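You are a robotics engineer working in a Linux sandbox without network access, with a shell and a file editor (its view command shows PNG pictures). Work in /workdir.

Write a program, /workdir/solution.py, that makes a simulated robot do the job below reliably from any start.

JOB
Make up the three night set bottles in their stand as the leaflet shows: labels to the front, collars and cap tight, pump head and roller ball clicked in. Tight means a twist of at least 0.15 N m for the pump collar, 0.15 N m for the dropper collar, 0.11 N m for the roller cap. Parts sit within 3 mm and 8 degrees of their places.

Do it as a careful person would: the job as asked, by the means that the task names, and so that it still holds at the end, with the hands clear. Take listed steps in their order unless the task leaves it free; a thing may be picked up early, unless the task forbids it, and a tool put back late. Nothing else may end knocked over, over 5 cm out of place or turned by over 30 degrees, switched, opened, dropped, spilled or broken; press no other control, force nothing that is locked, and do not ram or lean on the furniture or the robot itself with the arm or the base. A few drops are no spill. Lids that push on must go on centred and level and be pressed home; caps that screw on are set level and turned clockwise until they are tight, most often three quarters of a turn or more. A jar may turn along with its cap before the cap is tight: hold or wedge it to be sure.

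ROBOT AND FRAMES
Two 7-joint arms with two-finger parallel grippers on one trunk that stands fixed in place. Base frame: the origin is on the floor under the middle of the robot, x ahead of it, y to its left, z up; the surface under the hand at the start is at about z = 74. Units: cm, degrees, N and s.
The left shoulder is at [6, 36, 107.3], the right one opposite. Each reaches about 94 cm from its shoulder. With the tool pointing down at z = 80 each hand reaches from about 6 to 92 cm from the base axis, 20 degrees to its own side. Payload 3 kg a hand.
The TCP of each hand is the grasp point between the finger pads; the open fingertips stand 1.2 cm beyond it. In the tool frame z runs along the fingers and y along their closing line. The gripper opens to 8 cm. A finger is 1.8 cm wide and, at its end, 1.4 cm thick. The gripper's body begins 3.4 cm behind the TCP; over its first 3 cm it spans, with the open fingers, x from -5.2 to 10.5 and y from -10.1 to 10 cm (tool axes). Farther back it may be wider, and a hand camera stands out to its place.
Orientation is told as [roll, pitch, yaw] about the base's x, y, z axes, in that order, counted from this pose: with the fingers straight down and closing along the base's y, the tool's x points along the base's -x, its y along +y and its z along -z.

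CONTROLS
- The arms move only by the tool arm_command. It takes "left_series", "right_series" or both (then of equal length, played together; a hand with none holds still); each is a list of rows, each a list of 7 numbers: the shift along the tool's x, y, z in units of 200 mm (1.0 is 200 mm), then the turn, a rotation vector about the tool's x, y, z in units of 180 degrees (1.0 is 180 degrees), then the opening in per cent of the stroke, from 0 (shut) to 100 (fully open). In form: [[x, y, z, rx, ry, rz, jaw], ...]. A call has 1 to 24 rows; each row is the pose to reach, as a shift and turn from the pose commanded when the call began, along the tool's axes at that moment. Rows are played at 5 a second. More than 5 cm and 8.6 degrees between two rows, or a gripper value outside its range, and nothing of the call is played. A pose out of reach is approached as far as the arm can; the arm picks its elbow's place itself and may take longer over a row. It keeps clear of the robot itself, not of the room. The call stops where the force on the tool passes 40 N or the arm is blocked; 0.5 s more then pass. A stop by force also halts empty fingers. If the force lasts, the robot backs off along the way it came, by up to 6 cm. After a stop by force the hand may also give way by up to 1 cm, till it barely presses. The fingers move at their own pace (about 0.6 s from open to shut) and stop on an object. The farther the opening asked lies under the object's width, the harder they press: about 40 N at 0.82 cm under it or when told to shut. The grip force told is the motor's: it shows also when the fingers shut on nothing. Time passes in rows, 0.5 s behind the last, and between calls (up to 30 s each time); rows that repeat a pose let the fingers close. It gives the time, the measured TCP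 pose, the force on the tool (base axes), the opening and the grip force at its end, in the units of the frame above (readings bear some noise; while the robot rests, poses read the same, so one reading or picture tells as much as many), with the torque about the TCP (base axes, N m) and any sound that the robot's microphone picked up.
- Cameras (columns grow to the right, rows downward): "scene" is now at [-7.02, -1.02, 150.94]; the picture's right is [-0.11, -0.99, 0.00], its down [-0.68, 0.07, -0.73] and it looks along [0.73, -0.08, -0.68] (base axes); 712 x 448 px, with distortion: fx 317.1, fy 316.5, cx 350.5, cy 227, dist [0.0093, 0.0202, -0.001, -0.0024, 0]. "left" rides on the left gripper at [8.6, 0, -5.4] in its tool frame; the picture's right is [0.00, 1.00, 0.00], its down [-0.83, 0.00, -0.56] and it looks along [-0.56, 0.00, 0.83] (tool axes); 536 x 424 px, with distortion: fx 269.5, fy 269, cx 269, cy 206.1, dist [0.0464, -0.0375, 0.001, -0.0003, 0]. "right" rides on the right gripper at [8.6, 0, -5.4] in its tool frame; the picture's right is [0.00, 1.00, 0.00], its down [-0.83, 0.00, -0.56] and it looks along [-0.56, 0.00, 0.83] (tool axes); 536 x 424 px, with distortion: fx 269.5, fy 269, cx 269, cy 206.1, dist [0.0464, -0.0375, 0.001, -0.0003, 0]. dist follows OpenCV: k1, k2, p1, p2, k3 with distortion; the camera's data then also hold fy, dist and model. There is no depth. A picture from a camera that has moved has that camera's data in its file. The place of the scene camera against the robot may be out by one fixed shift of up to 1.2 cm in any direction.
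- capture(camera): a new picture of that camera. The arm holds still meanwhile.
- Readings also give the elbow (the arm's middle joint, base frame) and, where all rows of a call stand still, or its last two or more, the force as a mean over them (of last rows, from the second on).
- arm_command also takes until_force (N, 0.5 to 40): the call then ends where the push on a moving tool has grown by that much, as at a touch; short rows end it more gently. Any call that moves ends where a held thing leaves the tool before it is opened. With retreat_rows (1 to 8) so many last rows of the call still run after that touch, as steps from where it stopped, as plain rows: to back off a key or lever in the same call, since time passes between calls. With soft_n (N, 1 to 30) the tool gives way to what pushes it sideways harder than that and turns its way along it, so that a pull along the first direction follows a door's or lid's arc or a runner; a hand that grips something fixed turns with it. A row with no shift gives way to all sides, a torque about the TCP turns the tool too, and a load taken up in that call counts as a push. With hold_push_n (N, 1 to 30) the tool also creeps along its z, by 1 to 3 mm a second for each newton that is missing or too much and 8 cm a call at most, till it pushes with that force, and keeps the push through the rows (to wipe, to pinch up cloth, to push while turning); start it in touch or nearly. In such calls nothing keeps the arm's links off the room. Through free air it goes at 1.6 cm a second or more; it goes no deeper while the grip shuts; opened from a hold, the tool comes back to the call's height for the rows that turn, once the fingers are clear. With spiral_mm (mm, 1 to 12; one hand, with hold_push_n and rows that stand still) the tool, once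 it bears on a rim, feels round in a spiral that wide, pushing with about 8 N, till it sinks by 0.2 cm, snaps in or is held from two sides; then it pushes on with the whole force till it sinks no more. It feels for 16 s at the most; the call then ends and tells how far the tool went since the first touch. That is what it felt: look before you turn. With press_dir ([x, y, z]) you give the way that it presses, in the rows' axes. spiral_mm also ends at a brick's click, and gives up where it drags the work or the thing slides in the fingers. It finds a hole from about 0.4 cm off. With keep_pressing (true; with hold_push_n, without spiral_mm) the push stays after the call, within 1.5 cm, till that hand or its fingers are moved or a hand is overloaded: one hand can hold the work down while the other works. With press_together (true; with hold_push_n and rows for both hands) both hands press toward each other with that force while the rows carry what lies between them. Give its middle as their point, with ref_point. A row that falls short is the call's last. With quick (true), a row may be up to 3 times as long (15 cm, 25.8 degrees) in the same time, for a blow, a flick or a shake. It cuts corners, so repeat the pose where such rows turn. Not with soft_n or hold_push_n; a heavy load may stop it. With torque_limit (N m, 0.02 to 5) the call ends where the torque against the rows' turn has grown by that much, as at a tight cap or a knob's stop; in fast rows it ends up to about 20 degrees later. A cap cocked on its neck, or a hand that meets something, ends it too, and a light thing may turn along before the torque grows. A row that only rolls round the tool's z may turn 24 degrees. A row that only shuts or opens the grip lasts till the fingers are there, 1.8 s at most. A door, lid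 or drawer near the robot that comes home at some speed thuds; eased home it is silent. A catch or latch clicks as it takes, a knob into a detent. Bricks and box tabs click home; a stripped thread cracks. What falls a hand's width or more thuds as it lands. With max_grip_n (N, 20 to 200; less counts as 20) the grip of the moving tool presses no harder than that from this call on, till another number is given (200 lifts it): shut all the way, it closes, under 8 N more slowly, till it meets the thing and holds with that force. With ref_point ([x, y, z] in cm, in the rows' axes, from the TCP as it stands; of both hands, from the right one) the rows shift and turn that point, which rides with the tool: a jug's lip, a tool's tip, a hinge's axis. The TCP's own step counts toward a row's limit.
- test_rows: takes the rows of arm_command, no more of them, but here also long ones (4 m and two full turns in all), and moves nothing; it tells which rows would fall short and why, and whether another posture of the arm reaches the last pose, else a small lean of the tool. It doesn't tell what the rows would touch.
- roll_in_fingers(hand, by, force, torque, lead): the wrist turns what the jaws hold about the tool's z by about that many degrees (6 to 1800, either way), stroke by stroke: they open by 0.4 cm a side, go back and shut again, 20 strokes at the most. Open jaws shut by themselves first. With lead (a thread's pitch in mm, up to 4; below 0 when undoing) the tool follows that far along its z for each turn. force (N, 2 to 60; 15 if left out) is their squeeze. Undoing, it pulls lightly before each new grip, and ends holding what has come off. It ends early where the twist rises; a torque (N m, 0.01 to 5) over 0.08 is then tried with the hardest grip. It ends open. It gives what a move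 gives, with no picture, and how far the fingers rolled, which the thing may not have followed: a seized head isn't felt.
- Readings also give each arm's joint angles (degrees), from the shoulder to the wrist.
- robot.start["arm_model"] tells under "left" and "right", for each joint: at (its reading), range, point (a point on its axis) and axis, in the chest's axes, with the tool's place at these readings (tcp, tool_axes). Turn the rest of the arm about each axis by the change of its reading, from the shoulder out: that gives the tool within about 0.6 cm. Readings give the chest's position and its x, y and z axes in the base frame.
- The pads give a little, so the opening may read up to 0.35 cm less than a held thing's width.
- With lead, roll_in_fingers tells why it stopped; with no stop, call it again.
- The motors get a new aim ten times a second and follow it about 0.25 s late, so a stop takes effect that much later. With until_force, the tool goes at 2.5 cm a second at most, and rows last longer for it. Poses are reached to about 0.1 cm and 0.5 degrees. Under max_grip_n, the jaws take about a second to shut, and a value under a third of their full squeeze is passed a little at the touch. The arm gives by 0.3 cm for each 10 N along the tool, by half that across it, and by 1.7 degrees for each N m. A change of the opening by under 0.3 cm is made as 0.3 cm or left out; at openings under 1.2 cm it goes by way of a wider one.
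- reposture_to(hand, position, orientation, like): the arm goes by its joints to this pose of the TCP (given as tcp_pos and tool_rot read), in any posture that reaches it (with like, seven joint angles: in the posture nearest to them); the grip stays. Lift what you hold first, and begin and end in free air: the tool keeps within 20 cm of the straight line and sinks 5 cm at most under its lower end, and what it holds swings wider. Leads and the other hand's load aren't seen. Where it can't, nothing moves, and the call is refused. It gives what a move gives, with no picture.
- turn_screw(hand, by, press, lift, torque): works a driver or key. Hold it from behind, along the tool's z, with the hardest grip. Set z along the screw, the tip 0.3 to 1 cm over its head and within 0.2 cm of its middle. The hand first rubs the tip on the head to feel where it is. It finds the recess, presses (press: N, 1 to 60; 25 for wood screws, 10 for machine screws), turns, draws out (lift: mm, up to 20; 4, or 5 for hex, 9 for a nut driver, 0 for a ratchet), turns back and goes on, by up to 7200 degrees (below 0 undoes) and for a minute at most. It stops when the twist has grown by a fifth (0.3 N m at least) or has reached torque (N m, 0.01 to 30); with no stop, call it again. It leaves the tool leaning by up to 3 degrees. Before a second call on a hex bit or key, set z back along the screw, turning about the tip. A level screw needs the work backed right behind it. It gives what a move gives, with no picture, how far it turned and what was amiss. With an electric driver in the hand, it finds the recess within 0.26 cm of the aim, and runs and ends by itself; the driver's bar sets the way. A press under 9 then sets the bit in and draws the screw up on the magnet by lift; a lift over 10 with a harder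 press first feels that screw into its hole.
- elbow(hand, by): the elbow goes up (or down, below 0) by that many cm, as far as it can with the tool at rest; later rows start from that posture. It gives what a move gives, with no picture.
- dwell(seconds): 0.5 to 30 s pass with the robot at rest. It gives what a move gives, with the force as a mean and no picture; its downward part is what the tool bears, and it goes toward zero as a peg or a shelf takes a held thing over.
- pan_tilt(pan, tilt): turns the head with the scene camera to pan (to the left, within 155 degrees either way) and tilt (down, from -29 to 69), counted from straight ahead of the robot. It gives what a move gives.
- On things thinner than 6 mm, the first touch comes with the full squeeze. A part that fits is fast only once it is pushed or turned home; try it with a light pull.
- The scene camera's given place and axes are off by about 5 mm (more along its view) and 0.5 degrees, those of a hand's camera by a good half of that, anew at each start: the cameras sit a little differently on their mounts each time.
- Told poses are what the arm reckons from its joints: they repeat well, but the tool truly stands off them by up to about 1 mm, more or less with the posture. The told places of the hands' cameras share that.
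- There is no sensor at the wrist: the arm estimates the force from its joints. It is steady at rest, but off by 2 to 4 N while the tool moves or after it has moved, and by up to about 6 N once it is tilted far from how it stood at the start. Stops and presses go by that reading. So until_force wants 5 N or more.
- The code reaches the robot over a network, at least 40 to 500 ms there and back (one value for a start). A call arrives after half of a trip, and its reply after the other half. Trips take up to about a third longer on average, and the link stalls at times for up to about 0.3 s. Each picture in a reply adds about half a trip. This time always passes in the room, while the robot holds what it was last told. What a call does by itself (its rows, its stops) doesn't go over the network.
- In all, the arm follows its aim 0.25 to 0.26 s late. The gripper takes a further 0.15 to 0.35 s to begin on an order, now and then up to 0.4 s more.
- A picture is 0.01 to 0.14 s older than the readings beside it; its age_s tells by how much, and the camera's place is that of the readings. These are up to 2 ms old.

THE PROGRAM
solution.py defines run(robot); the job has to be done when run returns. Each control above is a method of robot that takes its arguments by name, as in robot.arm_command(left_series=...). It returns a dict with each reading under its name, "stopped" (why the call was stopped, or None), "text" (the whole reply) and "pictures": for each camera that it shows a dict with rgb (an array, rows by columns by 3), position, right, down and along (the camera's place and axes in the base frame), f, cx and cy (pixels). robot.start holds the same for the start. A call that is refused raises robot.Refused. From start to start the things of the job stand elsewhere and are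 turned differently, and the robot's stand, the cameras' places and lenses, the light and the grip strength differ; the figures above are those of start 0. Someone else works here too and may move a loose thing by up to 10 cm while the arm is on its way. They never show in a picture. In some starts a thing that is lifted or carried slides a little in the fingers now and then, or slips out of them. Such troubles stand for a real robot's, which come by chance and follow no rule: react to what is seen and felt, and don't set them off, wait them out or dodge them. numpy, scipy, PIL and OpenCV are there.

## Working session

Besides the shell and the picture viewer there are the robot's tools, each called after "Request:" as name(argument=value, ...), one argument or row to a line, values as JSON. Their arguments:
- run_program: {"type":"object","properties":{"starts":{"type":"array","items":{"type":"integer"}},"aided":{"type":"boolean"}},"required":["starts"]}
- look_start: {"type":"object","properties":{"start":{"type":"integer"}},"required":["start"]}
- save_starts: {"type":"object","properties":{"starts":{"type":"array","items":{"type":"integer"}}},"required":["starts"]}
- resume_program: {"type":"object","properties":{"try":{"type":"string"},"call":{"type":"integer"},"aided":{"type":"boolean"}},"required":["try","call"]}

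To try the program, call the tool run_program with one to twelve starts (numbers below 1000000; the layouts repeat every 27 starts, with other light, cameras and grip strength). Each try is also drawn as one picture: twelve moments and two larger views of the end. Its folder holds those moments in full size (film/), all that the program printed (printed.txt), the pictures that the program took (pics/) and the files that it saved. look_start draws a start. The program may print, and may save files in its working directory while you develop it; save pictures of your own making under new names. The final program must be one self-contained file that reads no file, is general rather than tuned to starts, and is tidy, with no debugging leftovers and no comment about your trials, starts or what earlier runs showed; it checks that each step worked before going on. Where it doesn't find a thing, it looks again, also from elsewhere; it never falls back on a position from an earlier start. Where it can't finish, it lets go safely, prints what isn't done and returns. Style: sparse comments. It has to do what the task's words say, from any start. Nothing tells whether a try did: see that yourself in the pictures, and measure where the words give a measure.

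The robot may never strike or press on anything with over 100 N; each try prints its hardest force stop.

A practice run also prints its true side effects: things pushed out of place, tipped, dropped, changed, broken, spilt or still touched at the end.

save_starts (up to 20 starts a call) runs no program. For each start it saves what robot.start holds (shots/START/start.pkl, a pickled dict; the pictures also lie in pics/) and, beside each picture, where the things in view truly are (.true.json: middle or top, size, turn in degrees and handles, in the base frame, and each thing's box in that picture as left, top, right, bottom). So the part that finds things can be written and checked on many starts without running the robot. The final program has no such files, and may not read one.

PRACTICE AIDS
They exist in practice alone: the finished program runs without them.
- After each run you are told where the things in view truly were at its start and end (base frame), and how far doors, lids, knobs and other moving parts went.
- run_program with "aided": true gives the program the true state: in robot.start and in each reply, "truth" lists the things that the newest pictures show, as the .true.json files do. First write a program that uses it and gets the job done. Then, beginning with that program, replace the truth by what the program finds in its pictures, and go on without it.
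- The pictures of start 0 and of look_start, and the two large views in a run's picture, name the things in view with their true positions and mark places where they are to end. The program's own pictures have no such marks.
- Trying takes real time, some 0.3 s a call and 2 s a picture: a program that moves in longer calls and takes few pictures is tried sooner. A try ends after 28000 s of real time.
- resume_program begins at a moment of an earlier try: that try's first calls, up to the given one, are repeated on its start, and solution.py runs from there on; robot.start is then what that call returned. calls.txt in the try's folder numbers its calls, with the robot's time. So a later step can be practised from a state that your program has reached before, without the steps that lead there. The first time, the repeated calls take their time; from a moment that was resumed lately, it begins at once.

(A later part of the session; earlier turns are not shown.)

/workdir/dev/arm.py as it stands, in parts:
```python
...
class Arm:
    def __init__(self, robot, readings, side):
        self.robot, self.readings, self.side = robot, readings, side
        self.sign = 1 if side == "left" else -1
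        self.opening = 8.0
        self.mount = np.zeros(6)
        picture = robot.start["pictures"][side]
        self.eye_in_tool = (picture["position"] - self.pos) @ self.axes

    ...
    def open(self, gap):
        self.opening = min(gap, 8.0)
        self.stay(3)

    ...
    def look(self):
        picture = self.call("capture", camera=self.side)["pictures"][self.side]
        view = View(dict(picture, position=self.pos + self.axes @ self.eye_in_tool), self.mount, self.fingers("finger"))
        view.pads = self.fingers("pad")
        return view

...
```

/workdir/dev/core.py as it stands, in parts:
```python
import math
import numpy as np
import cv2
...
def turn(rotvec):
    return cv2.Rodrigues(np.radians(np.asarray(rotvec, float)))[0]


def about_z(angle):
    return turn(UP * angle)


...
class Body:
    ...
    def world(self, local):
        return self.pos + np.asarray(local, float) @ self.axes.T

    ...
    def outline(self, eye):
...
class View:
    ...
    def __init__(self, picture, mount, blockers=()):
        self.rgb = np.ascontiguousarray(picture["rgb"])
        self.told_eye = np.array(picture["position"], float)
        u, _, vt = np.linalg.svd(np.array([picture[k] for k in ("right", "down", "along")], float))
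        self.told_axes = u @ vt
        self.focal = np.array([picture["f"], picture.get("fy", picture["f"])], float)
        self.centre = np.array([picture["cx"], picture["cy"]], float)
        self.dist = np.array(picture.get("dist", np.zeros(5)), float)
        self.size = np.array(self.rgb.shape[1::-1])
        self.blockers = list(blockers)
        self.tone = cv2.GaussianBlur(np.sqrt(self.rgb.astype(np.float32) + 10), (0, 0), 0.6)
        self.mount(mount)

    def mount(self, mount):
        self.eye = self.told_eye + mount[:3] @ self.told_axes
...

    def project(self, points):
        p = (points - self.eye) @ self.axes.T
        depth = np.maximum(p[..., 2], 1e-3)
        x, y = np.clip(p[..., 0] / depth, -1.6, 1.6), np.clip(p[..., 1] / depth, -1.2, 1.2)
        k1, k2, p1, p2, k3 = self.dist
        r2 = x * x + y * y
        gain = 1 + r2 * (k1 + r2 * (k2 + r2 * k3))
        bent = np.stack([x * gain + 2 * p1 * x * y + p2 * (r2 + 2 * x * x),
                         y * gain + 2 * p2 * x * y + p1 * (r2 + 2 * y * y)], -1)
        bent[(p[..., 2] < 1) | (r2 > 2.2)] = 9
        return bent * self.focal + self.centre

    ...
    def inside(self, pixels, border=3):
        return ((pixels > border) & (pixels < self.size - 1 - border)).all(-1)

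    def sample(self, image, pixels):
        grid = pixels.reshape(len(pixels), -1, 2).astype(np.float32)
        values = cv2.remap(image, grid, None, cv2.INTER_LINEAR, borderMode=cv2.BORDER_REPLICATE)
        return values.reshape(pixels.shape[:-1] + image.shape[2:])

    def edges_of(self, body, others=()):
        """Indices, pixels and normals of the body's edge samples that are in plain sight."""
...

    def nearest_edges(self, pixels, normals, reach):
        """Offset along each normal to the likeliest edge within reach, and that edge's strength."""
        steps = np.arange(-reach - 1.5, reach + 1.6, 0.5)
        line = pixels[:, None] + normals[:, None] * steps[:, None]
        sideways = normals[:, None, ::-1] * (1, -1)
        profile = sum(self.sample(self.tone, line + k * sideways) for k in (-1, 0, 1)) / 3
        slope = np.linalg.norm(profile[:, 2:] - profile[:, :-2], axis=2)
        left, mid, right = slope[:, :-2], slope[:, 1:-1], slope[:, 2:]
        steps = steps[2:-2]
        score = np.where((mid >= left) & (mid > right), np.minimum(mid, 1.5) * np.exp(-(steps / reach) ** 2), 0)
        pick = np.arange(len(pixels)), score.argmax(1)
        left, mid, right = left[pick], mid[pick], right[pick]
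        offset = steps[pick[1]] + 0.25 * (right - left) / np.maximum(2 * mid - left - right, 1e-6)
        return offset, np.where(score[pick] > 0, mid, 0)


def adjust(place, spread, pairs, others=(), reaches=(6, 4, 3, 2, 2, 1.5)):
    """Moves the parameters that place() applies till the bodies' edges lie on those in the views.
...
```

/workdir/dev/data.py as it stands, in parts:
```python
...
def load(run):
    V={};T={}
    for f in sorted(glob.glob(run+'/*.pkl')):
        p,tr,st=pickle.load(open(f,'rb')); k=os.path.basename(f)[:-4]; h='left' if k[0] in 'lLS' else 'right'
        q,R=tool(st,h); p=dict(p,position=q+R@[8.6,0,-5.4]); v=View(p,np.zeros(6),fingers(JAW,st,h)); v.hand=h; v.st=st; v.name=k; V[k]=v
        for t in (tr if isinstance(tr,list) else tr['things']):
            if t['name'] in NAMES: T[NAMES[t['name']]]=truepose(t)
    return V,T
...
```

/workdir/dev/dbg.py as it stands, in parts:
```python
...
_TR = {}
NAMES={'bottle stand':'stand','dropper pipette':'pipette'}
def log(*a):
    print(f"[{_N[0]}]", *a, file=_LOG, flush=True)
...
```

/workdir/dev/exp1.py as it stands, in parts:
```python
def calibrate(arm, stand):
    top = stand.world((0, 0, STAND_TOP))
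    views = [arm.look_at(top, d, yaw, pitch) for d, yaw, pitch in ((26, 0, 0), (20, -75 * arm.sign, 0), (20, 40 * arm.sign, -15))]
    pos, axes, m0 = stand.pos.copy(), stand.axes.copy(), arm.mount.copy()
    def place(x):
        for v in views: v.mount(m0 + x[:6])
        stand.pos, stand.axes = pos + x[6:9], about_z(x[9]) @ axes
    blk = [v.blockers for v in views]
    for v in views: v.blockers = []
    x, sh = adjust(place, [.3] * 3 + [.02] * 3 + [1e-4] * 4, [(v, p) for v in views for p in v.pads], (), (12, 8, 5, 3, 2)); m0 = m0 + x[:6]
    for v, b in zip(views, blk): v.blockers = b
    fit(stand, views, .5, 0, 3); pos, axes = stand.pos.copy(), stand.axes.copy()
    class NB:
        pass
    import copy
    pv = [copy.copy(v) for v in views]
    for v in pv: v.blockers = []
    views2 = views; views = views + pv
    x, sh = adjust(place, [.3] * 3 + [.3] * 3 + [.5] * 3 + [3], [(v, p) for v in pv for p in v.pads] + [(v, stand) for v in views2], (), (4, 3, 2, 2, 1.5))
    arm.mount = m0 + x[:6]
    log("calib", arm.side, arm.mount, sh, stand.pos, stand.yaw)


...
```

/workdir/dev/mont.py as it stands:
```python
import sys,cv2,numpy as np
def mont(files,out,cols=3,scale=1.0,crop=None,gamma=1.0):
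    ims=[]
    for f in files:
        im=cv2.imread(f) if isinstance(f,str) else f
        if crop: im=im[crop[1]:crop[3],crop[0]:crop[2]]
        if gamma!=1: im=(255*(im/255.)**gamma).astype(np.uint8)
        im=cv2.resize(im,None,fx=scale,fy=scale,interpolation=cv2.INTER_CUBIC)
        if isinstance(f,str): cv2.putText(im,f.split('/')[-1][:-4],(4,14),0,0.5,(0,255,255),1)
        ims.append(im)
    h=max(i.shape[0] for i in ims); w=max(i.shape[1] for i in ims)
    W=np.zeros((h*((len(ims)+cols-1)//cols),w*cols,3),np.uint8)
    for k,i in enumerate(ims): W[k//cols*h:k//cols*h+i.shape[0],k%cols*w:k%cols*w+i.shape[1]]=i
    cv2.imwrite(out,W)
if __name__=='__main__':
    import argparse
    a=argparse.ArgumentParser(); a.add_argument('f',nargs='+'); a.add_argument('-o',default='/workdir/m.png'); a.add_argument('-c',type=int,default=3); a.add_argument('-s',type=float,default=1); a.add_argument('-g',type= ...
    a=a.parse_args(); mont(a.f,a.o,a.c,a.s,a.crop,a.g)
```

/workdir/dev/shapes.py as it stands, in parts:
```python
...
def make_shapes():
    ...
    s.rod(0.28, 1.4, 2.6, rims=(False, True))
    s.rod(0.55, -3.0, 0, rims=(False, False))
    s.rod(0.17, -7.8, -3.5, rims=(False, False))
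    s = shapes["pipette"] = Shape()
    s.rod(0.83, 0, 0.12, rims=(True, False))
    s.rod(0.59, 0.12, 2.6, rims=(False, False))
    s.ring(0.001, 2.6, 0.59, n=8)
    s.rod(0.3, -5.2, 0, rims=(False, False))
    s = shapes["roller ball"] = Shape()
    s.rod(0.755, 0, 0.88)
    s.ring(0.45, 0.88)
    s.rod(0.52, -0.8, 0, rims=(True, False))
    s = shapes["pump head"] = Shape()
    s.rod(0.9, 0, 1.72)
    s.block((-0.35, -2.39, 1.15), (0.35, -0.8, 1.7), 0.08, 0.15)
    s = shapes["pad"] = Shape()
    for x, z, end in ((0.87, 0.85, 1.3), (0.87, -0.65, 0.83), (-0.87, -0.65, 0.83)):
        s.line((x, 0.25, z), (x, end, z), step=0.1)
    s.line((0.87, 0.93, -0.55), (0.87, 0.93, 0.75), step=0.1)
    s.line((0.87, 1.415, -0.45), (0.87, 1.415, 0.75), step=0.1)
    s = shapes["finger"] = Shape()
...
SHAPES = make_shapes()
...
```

```bash
cd /workdir; grep -E "calib|PICK|HELD|PUT|settle|hover|seen|until|spiral|roll|name|max_grip" runs/009_start16/log.txt | cut -c1-420
```

```text
[10] calib right [-0.112 -0.102 -0.156  0.042 -0.07   0.183] 0.9002220034599304 [72.317  0.24  74.026] -87.67323136165705
[18] calib left [-0.132 -0.036 -0.226  0.09  -0.642 -0.134] 0.6285166144371033 [72.118  0.261 74.232] -87.3400466140546
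[25] PICK lotion bottle share 0.49750736355781555 [75.788 29.549 74.705] d [-0.212  0.049  0.073] -75.35374744662795
[38]   68s l arm_4 {'max_grip_n': 30} p[75.75 29.55 82.35] r[-0.2, 0.0, 14.5] F[0.1, 0.5, -1.5] Tz-0.11 g3.82/28.5
[41] HELD lotion bottle [0.029 0.03  7.635] [-0.036  0.     7.645] seen [-0.078  0.121  7.616] [-0.219 -0.377 -0.126] 0.39204397797584534 gap 3.82
[44] settle 0.017702900173848624
[45] stand at hover [-0.064 -0.063 -0.003] -0.3292648173990216 0.5483235716819763
[46]   80s l arm_10 {'until_force': 6} p[71.79  6.66 84.44] r[-0.6, 0.5, 2.2] F[-1.4, -0.8, -0.6] Tz0.06 g3.82/29.3 stopped in row 9 (left hand): the force on the tool changed by as much as was asked; the commanded pose now lies on the row's line, as far along as the tool got
[47]   84s l arm_2 {'hold_push_n': 8, 'spiral_mm': 3} p[71.76  6.62 82.76] r[0.1, 0.5, 2.8] F[-0.2, -0.3, 0.7] Tz-0.08 g3.82/28.8 the left tool went since the first touch: [-0.02, -0.02, -1.68] stopped in row 2 (left hand): it sank and bears again, or is held from two sides; the commanded pose is now the measured one
[48]   86s l arm_19 {'until_force': 6} p[71.76  6.63 82.76] r[0.0, 0.5, 2.8] F[0.2, 0.1, 0.3] Tz-0.05 g3.82/28.8 stopped in row 4 (left hand): the force on the tool changed by as much as was asked; the commanded pose now lies on the row's line, as far along as the tool got
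[48] PUT lotion bottle [-6.5   -0.05   0.912]
[52] seen [-6.546 -0.04   0.895] 0.4207296073436737 {'name': 'lotion bottle', 'centre': [72.0, 6.6, 79.8], 'size': [3.8, 3.8, 10.0], 'yaw': -87.0, 'tilt': 0, 'foot_top_z': [74.8, 84.8]}
[59] PICK serum bottle share 0.7800790071487427 [ 76.234 -20.06   74.568] d [ 0.134 -0.06   0.142] -103.59341860174989
[62]   108s r arm_4 {'max_grip_n': 30} p[ 76.23 -20.06  80.26] r[0.1, 0.1, 76.3] F[-0.2, -1.9, 1.0] Tz-0.08 g3.2/29.2
[65] HELD serum bottle [-0.001 -0.016  5.662] [-0.011  0.     5.692] seen [-0.06  -0.029  5.722] [ 0.158 -0.417  0.029] 0.7843309640884399 gap 3.2
[68] settle 0.016679610959840614
[69] stand at hover [-0.027  0.058  0.003] 0.07762813550786518 0.8154866099357605
[70]   121s r arm_10 {'until_force': 6} p[72.28  0.27 81.72] r[0.1, 0.6, 92.3] F[-0.4, 1.8, 2.5] Tz-0.04 g3.2/29.0
[71]   124s r arm_19 {'until_force': 6} p[72.32  0.28 80.65] r[0.1, 0.5, 92.3] F[1.7, 0.8, 3.4] Tz0.0 g3.2/28.8 stopped in row 13 (right hand): the force on the tool changed by as much as was asked; the commanded pose now lies on the row's line, as far along as the tool got
[71] PUT serum bottle [-0.05   0.024  0.902]
[75] seen [0.023 0.042 0.897] 0.816519558429718 {'name': 'serum bottle', 'centre': [72.3, 0.2, 78.8], 'size': [3.2, 3.2, 8.0], 'yaw': -88.0, 'tilt': 0, 'foot_top_z': [74.8, 82.8]}
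[82] PICK eye gel bottle share 0.542037844657898 [76.108 18.881 74.556] d [ 0.108 -0.119 -0.076] -101.47077810673593
[95]   158s l arm_4 {'max_grip_n': 30} p[76.07 18.89 79.5 ] r[0.0, 0.1, -11.4] F[-0.2, -1.0, -1.2] Tz-0.1 g2.59/29.2
[98] HELD eye gel bottle [-0.05  -0.011  4.934] [-0.048  0.     4.944] seen [-0.034  0.064  4.942] [-0.003  0.043 -0.019] 0.16977106034755707 gap 2.52
[109] settle 0.015606411594534818
[110] stand at hover [ 0.029 -0.111 -0.001] 0.225383999974909 0.31223970651626587
[111]   180s l arm_10 {'until_force': 6} p[72.4  -5.81 81.31] r[0.1, 0.2, 2.8] F[-0.2, 1.7, 0.4] Tz-0.07 g2.52/29.3
[112]   182s l arm_19 {'until_force': 6} p[72.39 -5.79 80.93] r[0.0, 0.1, 2.8] F[-0.5, 1.2, 0.0] Tz-0.11 g2.52/29.2 stopped in row 8 (left hand): the force on the tool changed by as much as was asked; the commanded pose now lies on the row's line, as far along as the tool got
[112] PUT eye gel bottle [5.993 0.016 1.756]
[116] seen [ 5.928 -0.024  1.732] 0.2316942811012268 {'name': 'eye gel bottle', 'centre': [72.4, -5.8, 78.4], 'size': [2.6, 2.6, 7.2], 'yaw': -88.0, 'tilt': 0, 'foot_top_z': [74.8, 82.0]}
[121] PICK pump stem share 0.45203977823257446 [76.59  35.821 82.544] d [ 0.09  -0.179 -0.088] -90.00000000000006
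[124]   202s l arm_4 {'max_grip_n': 20} p[76.61 35.82 84.  ] r[0.1, -0.1, 0.0] F[-0.1, -0.7, 0.7] Tz-0.08 g1.12/17.8
[127] HELD pump stem [0.022 0.008 1.486] [0.022 0.    1.456] seen [ 0.032 -0.001  1.423] [ 0.308  0.305 -0.   ] 0.2707016170024872 gap 1.12
[130] settle 0.019503850717981427
[131]   215s l arm_18 {'until_force': 6} p[71.82  6.74 87.54] r[0.6, -0.5, 0.1] F[-0.6, 1.5, 1.0] Tz0.01 g1.12/17.6
[132]   217s l arm_15 {'until_force': 6} p[71.93  6.72 87.42] r[0.6, -0.5, 0.1] F[1.2, 0.4, 0.0] Tz-0.01 g1.12/18.1 stopped in row 7 (left hand): the force on the tool changed by as much as was asked; the commanded pose now lies on the row's line, as far along as the tool got
[132] PUT stem [ 0.137 -0.063  0.869]
[135] {'name': 'pump stem', 'centre': [72.0, 6.6, 83.1], 'size': [2.3, 2.3, 10.4], 'yaw': -88.0, 'tilt': 2, 'foot_top_z': [77.9, 88.4]}
[140] PICK pump collar share 0.6215490102767944 [68.964 31.8   74.546] d [-0.036 -0.1   -0.086] -90.00000000000013
[153]   245s l arm_4 {'max_grip_n': 20} p[68.95 31.78 76.26] r[0.1, 0.1, 0.0] F[1.7, -0.3, -0.1] Tz0.04 g3.17/17.7
[156] HELD pump collar [-0.007 -0.044  1.684] [-0.017  0.     1.714] seen [-0.101 -0.143  1.671] [ 0.05  -1.515  0.   ] 0.3083780109882355 gap 3.17
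[169] settle 0.11030403665878682
[170]   269s l arm_10 {'until_force': 6} p[71.68  6.84 87.74] r[0.3, 1.6, 0.2] F[0.1, -0.2, 2.3] Tz0.07 g3.17/17.3
[172]   271s l arm_22 {'until_force': 6} p[71.75  6.81 87.74] r[0.2, 1.4, 0.2] F[-1.6, -1.8, 1.3] Tz0.02 g3.17/17.0 stopped in row 6 (left hand): the force on the tool changed by as much as was asked; the commanded pose now lies on the row's line, as far along as the tool got
[172] PUT collar [ 0.036 -0.125  0.939]
[173] {'name': 'pump collar', 'centre': [71.8, 6.8, 86.8], 'size': [3.2, 3.2, 1.8], 'yaw': -90.0, 'tilt': 1, 'foot_top_z': [85.8, 87.7]}
[174]   291s l roll0 {'hand': 'left', 'by': 360, 'force': 15, 'torque': 0.2, 'lead': 3} p[71.69  6.87 87.27] r[-0.4, -1.5, 180.0] F[1.2, -0.9, -0.6] Tz-0.08 g4.82/0.0 fingers rolled: 360.0 strokes: 3
[175] {'name': 'pump collar', 'centre': [71.9, 6.6, 85.4], 'size': [3.2, 3.2, 1.8], 'yaw': -109.0, 'tilt': 2, 'foot_top_z': [84.4, 86.4]}
[176]   333s l roll0 {'hand': 'left', 'by': 360, 'force': 15, 'torque': 0.2, 'lead': 3} p[71.81  6.88 87.17] r[-0.1, -1.7, 179.6] F[-0.3, -0.8, -2.5] Tz-0.18 g4.64/0.1 fingers rolled: 360.0 strokes: 3
[177] {'name': 'pump collar', 'centre': [71.9, 6.6, 85.4], 'size': [3.2, 3.2, 1.8], 'yaw': -111.0, 'tilt': 2, 'foot_top_z': [84.4, 86.4]}
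[178]   362s l roll0 {'hand': 'left', 'by': 360, 'force': 15, 'torque': 0.2, 'lead': 3} p[71.88  6.83 87.25] r[-0.1, -1.5, 179.3] F[1.0, -0.3, -1.8] Tz0.03 g4.72/0.0 fingers rolled: 360.0 strokes: 3
[179] {'name': 'pump collar', 'centre': [71.9, 6.6, 85.4], 'size': [3.2, 3.2, 1.8], 'yaw': -102.0, 'tilt': 2, 'foot_top_z': [84.4, 86.3]}
```

```bash
cd /workdir/dev; cat > lv.py <<'E'
import sys,pickle,glob,numpy as np,cv2
from mont import mont
def loadv(run,n):
    p,st,side,mount,eye=pickle.load(open(f'{run}/v{n:04d}.pkl','rb')); p['rgb']=cv2.imdecode(p['rgb'],1); return p,st,side,mount,eye
if __name__=='__main__':
    import argparse
    a=argparse.ArgumentParser(); a.add_argument('run'); a.add_argument('n',nargs='+',type=int); a.add_argument('-c',type=int,default=4); a.add_argument('-s',type=float,default=1.5); a.add_argument('-g',type=float,default=.65); a.add_argument('--crop',type=int,nargs=4,default=[130,40,410,330]); a.add_argument('-o',default='/workdir/m.png')
    a=a.parse_args(); run=glob.glob('/workdir/runs/'+a.run+'*')[0]; ims=[]
    for n in a.n:
        im=cv2.rotate(loadv(run,n)[0]['rgb'][...,::-1],cv2.ROTATE_180)[a.crop[1]:a.crop[3],a.crop[0]:a.crop[2]].copy(); cv2.putText(im,str(n),(3,12),0,.4,(0,255,255)); ims.append(im)
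    mont(ims,a.o,a.c,a.s,gamma=a.g)
E
python3 lv.py 009 98 110 127 135 156 171 173 182; ls -la --time-style=full-iso ../runs/009_start16/v0006.pkl ../runs/009_start16/v0182.pkl ../runs/007*/l_t0.pkl ../runs/007*/r_s5.pkl; sed -n '/^\[131\]/,/^\[135\]/p' ../runs/009_start16/log.txt | cut -c1-150
```

```text
-rw-r--r-- 1 agent agent 686976 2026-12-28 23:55:36.516683395 +0000 ../runs/007_start16/l_t0.pkl
-rw-r--r-- 1 agent agent 687107 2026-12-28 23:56:36.933460444 +0000 ../runs/007_start16/r_s5.pkl
-rw-r--r-- 1 agent agent 686976 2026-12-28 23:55:34.870371813 +0000 ../runs/007_start19/l_t0.pkl
-rw-r--r-- 1 agent agent 686859 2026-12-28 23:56:28.551948474 +0000 ../runs/007_start19/r_s5.pkl
-rw-r--r-- 1 agent agent 686976 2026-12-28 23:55:34.917512919 +0000 ../runs/007_start20/l_t0.pkl
-rw-r--r-- 1 agent agent 686859 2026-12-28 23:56:37.540733208 +0000 ../runs/007_start20/r_s5.pkl
-rw-r--r-- 1 agent agent 686976 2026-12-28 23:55:36.165288406 +0000 ../runs/007_start26/l_t0.pkl
-rw-r--r-- 1 agent agent 687107 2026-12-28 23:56:49.843868325 +0000 ../runs/007_start26/r_s5.pkl
-rw-r--r-- 1 agent agent 353314 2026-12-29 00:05:42.038135513 +0000 ../runs/009_start16/v0006.pkl
-rw-r--r-- 1 agent agent 271314 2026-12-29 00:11:25.698233640 +0000 ../runs/009_start16/v0182.pkl
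[131]   215s l arm_18 {'until_force': 6} p[71.82  6.74 87.54] r[0.6, -0.5, 0.1] F[-0.6, 1.5, 1.0] Tz0.01 g1.12/17.6
[132]   217s l arm_15 {'until_force': 6} p[71.93  6.72 87.42] r[0.6, -0.5, 0.1] F[1.2, 0.4, 0.0] Tz-0.01 g1.12/18.1 stopped in row 7 (left hand): the 
[132] PUT stem [ 0.137 -0.063  0.869]
[133]   219s l arm_3  p[71.81  6.73 87.39] r[0.6, -0.5, 0.1] F[0.0, 0.0, -0.7] Tz0.01 g2.99/0.2
[134]   220s l arm_4  p[71.81  6.77 91.38] r[0.6, -0.5, 0.1] F[-0.6, -0.3, -2.8] Tz-0.12 g2.99/0.1
[135]   capture left
```

View /workdir/m.png

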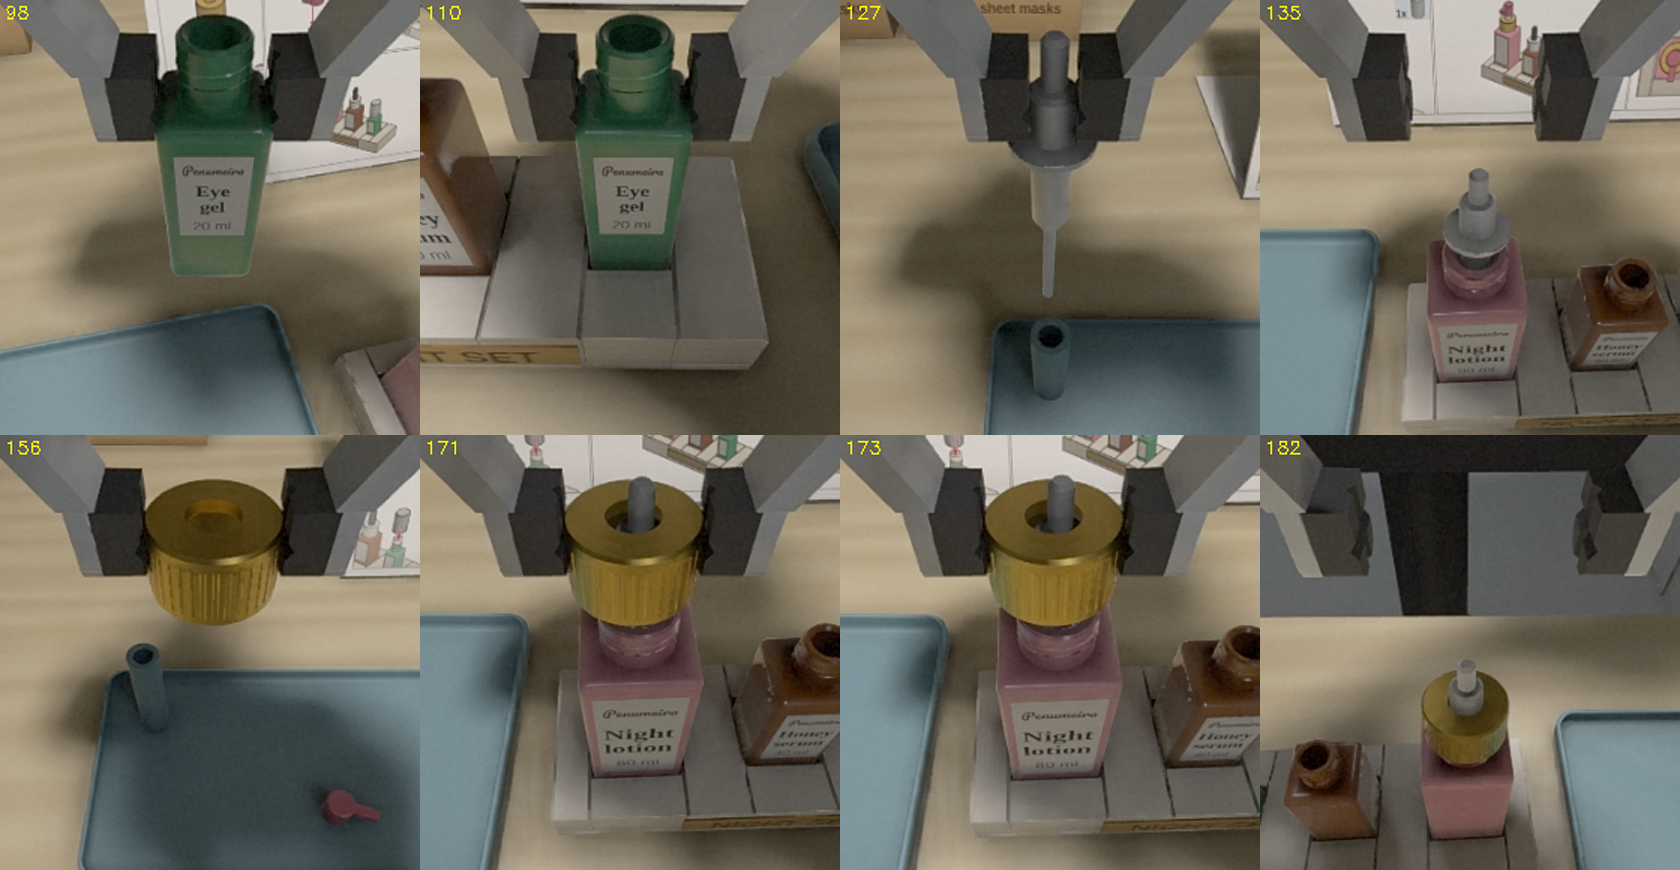

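```bash
cd /workdir/dev
python3 - <<'E'
s=open('core.py').read()
s=s.replace("        self.mount(mount)\n\n    def mount","        self.slopes = {}\n        self.mount(mount)\n\n    def mount")
s=s.replace('''    def nearest_edges(''','''    def edge_score(self, body, shifts, blur=1.0, others=(), most=160):
        """How well the body's edges would lie on the picture's at each shift, and how many were tried."""
        if blur not in self.slopes:
            smooth = cv2.GaussianBlur(self.tone, (0, 0), blur)
            gx, gy = (cv2.Sobel(smooth, -1, k, 1 - k, scale=(0.6 + blur) / 8) for k in (1, 0))
            self.slopes[blur] = np.dstack([(gx * gx - gy * gy).sum(2), (2 * gx * gy).sum(2)])
        index, _, normals = self.edges_of(body, others)
        count = len(index)
        if count < 5:
            return np.zeros(len(shifts)), 0
        some = np.unique(np.linspace(0, count - 1, most).astype(int))
        (nx, ny), points = normals[some].T, body.outline(self.eye)[0][index[some]]
        scores = []
        for part in np.array_split(shifts, len(shifts) // 2000 + 1):
            pixels = self.project(points + part[:, None])
            slope = self.sample(self.slopes[blur], pixels)
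            across = np.sqrt(np.maximum(slope[..., 0] * (nx * nx - ny * ny) + slope[..., 1] * 2 * nx * ny, 0))
            scores.append((across / (across + 0.6) * self.inside(pixels)).mean(1))
        return np.concatenate(scores), count

    def nearest_edges(''')
s+='''

def grid(spans, step):
    """Shifts within the given half spans, or (low, high) pairs, along three axes."""
    spans = [span if np.ndim(span) else (-span, span) for span in spans]
    ticks = [np.arange(math.ceil(low / step - 1e-6), math.floor(high / step + 1e-6) + 1) * step for low, high in spans]
    return np.stack(np.meshgrid(*ticks, indexing="ij"), -1).reshape(-1, 3)


def scores_at(pairs, shifts, blur=1.0, others=()):
    tried = [view.edge_score(body, shifts, blur, others) for view, body in pairs]
    return sum(score * count for score, count in tried) / max(sum(count for _, count in tried), 1)
'''
open('core.py','w').write(s)
E
cat > calib.py <<'E'


def snap(body, views, spans, step, turns=((0, 0, 0),), others=(), frame=np.eye(3), pivot=(0, 0, 0)):
    """Moves the body to the best of a grid of shifts and turns, given in the frame's axes."""
    point, shifts, best = body.world(pivot), grid(spans, step) @ frame.T, (-1, None, None)
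    pixel = np.linalg.norm(point - views[0].eye) / views[0].focal[0]
    blur = float(np.clip(round(step / pixel) / 2, 1, 4))
    for spin in turns:
        axes = turn(frame @ spin) @ body.axes
        trial = Body(body.shape, point - axes @ pivot, axes)
        scores = scores_at([(view, trial) for view in views], shifts, blur, [o for o in others if o is not body])
        if scores.max() > best[0]:
            best = scores.max(), trial.pos + shifts[scores.argmax()], axes
    score, body.pos, body.axes = best
    return score


def spins(span, step):
    return [(0, 0, angle) for angle in np.arange(-span, span + 1e-6, step)]


def calibrate_on_pads(arm, view):
    """Finds where the camera really sits from the open fingers in its picture."""
    bare = view.bare()
    bare.mount(np.zeros(6))
    shifts = grid((0.9, 0.9, 1.1), 0.06)
    scores = scores_at([(bare, pad) for pad in view.pads], -shifts @ bare.axes, 1.0)
    start = np.r_[shifts[scores.argmax()], 0, 0, 0]
    x, share = adjust(lambda x: bare.mount(start + np.r_[x, 0, 0, 0]), [0.3] * 3, [(bare, pad) for pad in view.pads], (), (3, 2, 2, 1.5))
    arm.mount = start + np.r_[x, 0, 0, 0]
    view.mount(arm.mount)
    return share


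def calibrate_on_stand(arm, views, stand, others=()):
    """Refines the camera's mount and the stand's pose together, from views round the stand."""
    bare = [view.bare() for view in views]
    pos, axes, start = stand.pos.copy(), stand.axes.copy(), arm.mount.copy()

    def place(x):
        for view in views + bare:
            view.mount(start + x[:6])
        stand.pos, stand.axes = pos + x[6:9], about_z(x[9]) @ axes

    pairs = [(view, stand) for view in views] + [(view, pad) for view in bare for pad in view.pads]
    x, share = adjust(place, [0.3] * 3 + [0.4] * 3 + [0.5] * 3 + [3], pairs, others, (6, 4, 4, 3, 3, 2, 2, 1.5))
    arm.mount = start + x[:6]
    return share
E
python3 - <<'E'
s=open('/workdir/dev/core.py').read()
s=s.replace("import math\n","import copy\nimport math\n\n")
s=s.replace("    def project(self","    def bare(self):\n        view = copy.copy(self)\n        view.blockers = []\n        return view\n\n    def project(self")
open('/workdir/dev/core.py','w').write(s)
E
cat > off.py <<'E'
# offline loader of program parts
import pickle,glob,os,sys,time
exec(''.join(open('/workdir/dev/'+f).read() for f in PARTS))
from lv import loadv
from mont import mont
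np.set_printoptions(suppress=True,linewidth=200,precision=3)
class FakeArm(Arm):
    def __init__(s,st,side,mount=None,eye=(8.6,0,-5.4)): s.readings=st; s.side=side; s.sign=1 if side=='left' else -1; s.mount=np.zeros(6) if mount is None else mount; s.eye_in_tool=np.array(eye)
    def call(s,c,**k): return {'pictures':{s.side:s.pic}}
def getview(run,n,mount=None):
    run=glob.glob('/workdir/runs/'+run+'*')[0]
    p,st,side,m,eye=loadv(run,n); a=FakeArm(st,side,m if mount is None else mount,eye); a.pic=p; v=a.look(); v.arm=a; return v
def oldview(f,side,mount=None):
    p,tr,st=pickle.load(open(f,'rb')); st['truth']=tr; a=FakeArm(st,side,mount); a.pic=p; v=a.look(); v.arm=a; return v
NAMES={'bottle stand':'stand','dropper pipette':'pipette'}
def truths(st):
    t=st['truth']; out={}
    for x in (t if isinstance(t,list) else t['things']):
        n=NAMES.get(x['name'],x['name']); p=np.array(x['centre'],float); p[2]=x['foot_top_z'][0]; R=about_z(x['yaw'])
        if n=='pump head': p+=R@[0,.75,0]
        p[2]+={'pump stem':7.8,'pipette':6.0,'roller ball':.8}.get(n,0); out[n]=Body(SHAPES.get(n),p,R)
    return out
def draw(view,bodies,others=(),scale=3,crop=None,gamma=.7):
    im=(255*(view.rgb[...,::-1]/255.)**gamma).astype(np.uint8)
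    im=cv2.resize(im,None,fx=scale,fy=scale,interpolation=cv2.INTER_CUBIC); allp=[np.zeros((0,2))]
    for b in bodies:
        i,px,n=view.edges_of(b,others); allp.append(px)
        for q in px: cv2.circle(im,tuple(np.round(((q+.5)*scale-.5)*8).astype(int)),6,(0,255,255),-1,cv2.LINE_AA,3)
    if crop:
        a=np.vstack(allp); c=(a.min(0)+a.max(0))/2 if len(a) else view.size/2
        x,y=np.clip(c-np.array(crop)/2,0,view.size-crop).astype(int)
        im=im[y*scale:(y+crop[1])*scale,x*scale:(x+crop[0])*scale]
    return cv2.rotate(im,cv2.ROTATE_180)
E
cat > t9.py <<'E'
PARTS=['core.py','shapes.py','arm.py','calib.py']; exec(open('off.py').read())
sets=[[getview('009',n) for n in ns] for ns in ([6,8,10],[14,16,18])]
for r in sorted(glob.glob('../runs/007_*')):
    for h in('left','right'): sets.append([oldview(f'{r}/{h[0]}_{k}.pkl',h) for k in('s0','s2','s4')])
for vs in sets:
    t0=time.time(); a=vs[0].arm; s1=calibrate_on_pads(a,vs[0]); m1=a.mount
    for v in vs: v.mount(a.mount)
    st=truths(a.readings)['stand']; p0=st.pos.copy(); y0=st.yaw
    snap(st,vs,(.6,.6,.3),.1,spins(2,1)); s2=calibrate_on_stand(a,vs,st)
    print(a.side,m1[:3],round(s1,2),a.mount,round(s2,2),st.pos-p0,round(st.yaw-y0,2),round(time.time()-t0,1))
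E
grep -m8 capture ../runs/009_start16/log.txt | tr '\n' ' '; python3 t9.py
```

```text
[6]   capture right [8]   capture right [10]   capture right [14]   capture left [16]   capture left [18]   capture left [23]   capture left [25]   capture left right [-0.104 -0.098 -0.161] 0.88 [-0.118 -0.104 -0.156  0.051 -0.089  0.196] 0.9 [ 0.117 -0.059  0.029] 0.35 0.8
left [0.203 0.084 0.205] 0.87 [ 0.225  0.137  0.185 -0.337  0.009 -0.069] 0.83 [ 0.104 -0.029 -0.106] 0.44 0.8
left [0.206 0.026 0.233] 0.9 [ 0.188  0.091  0.21  -0.421 -0.136 -0.049] 0.89 [ 0.065 -0.01  -0.061] 0.58 0.8
right [-0.101 -0.02  -0.157] 0.95 [-0.143 -0.025 -0.141  0.097 -0.13   0.189] 0.89 [ 0.113 -0.048  0.023] 0.41 0.8
left [-0.043  0.018  0.026] 0.92 [-0.076  0.006  0.032  0.039 -0.098  0.087] 0.87 [-0.005  0.102 -0.051] 0.23 0.7
right [ 0.178 -0.035  0.442] 0.89 [ 0.144 -0.046  0.454 -0.01  -0.162  0.045] 0.86 [ 0.015 -0.017  0.011] -0.03 0.8
left [ 0.074 -0.058 -0.151] 0.85 [ 0.097 -0.038 -0.155 -0.114  0.166  0.067] 0.86 [0.044 0.028 0.057] -0.06 0.8
right [-0.031  0.076 -0.18 ] 0.79 [-0.058  0.063 -0.159  0.023 -0.197 -0.152] 0.92 [-0.067 -0.029 -0.037] -0.22 0.8
left [ 0.061 -0.228  0.538] 0.81 [-0.028 -0.254  0.543  0.165 -0.414  0.144] 0.7 [-0.148  0.018 -0.075] 0.45 0.8
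right [ 0.114 -0.111 -0.049] 0.88 [ 0.058 -0.104 -0.045 -0.023 -0.156  0.189] 0.88 [-0.072  0.026 -0.081] 0.44 0.8
```

```bash
cd /workdir && ls dev runs && cat dev/build.sh && wc -l dev/*.py
```

```text
dev:
arm.py
build.sh
calib.py
core.py
data.py
dbg.py
dims.pkl
exp1.py
fitdims.py
lib0.py
lv.py
mont.py
mounts.pkl
off.py
shapes.py
shp.py
t1.py
t2.py
t3.py
t4.py
t5.py
t6.py
t7.py
t8.py
t9.py

runs:
002_start1
004_start22
005_start12
006_start12
007_start16
007_start19
007_start20
007_start26
008_start16
009_start16
#!/bin/bash
cd /workdir/dev; cat "$@" > ../solution.py; python3 -m py_compile ../solution.py
  103 dev/arm.py
   48 dev/calib.py
  281 dev/core.py
   34 dev/data.py
   34 dev/dbg.py
  103 dev/exp1.py
   43 dev/fitdims.py
   26 dev/lib0.py
   11 dev/lv.py
   18 dev/mont.py
   33 dev/off.py
   75 dev/shapes.py
   45 dev/shp.py
   13 dev/t1.py
   32 dev/t2.py
   26 dev/t3.py
   12 dev/t4.py
   41 dev/t5.py
    8 dev/t6.py
   25 dev/t7.py
   16 dev/t8.py
   10 dev/t9.py
 1037 total
```

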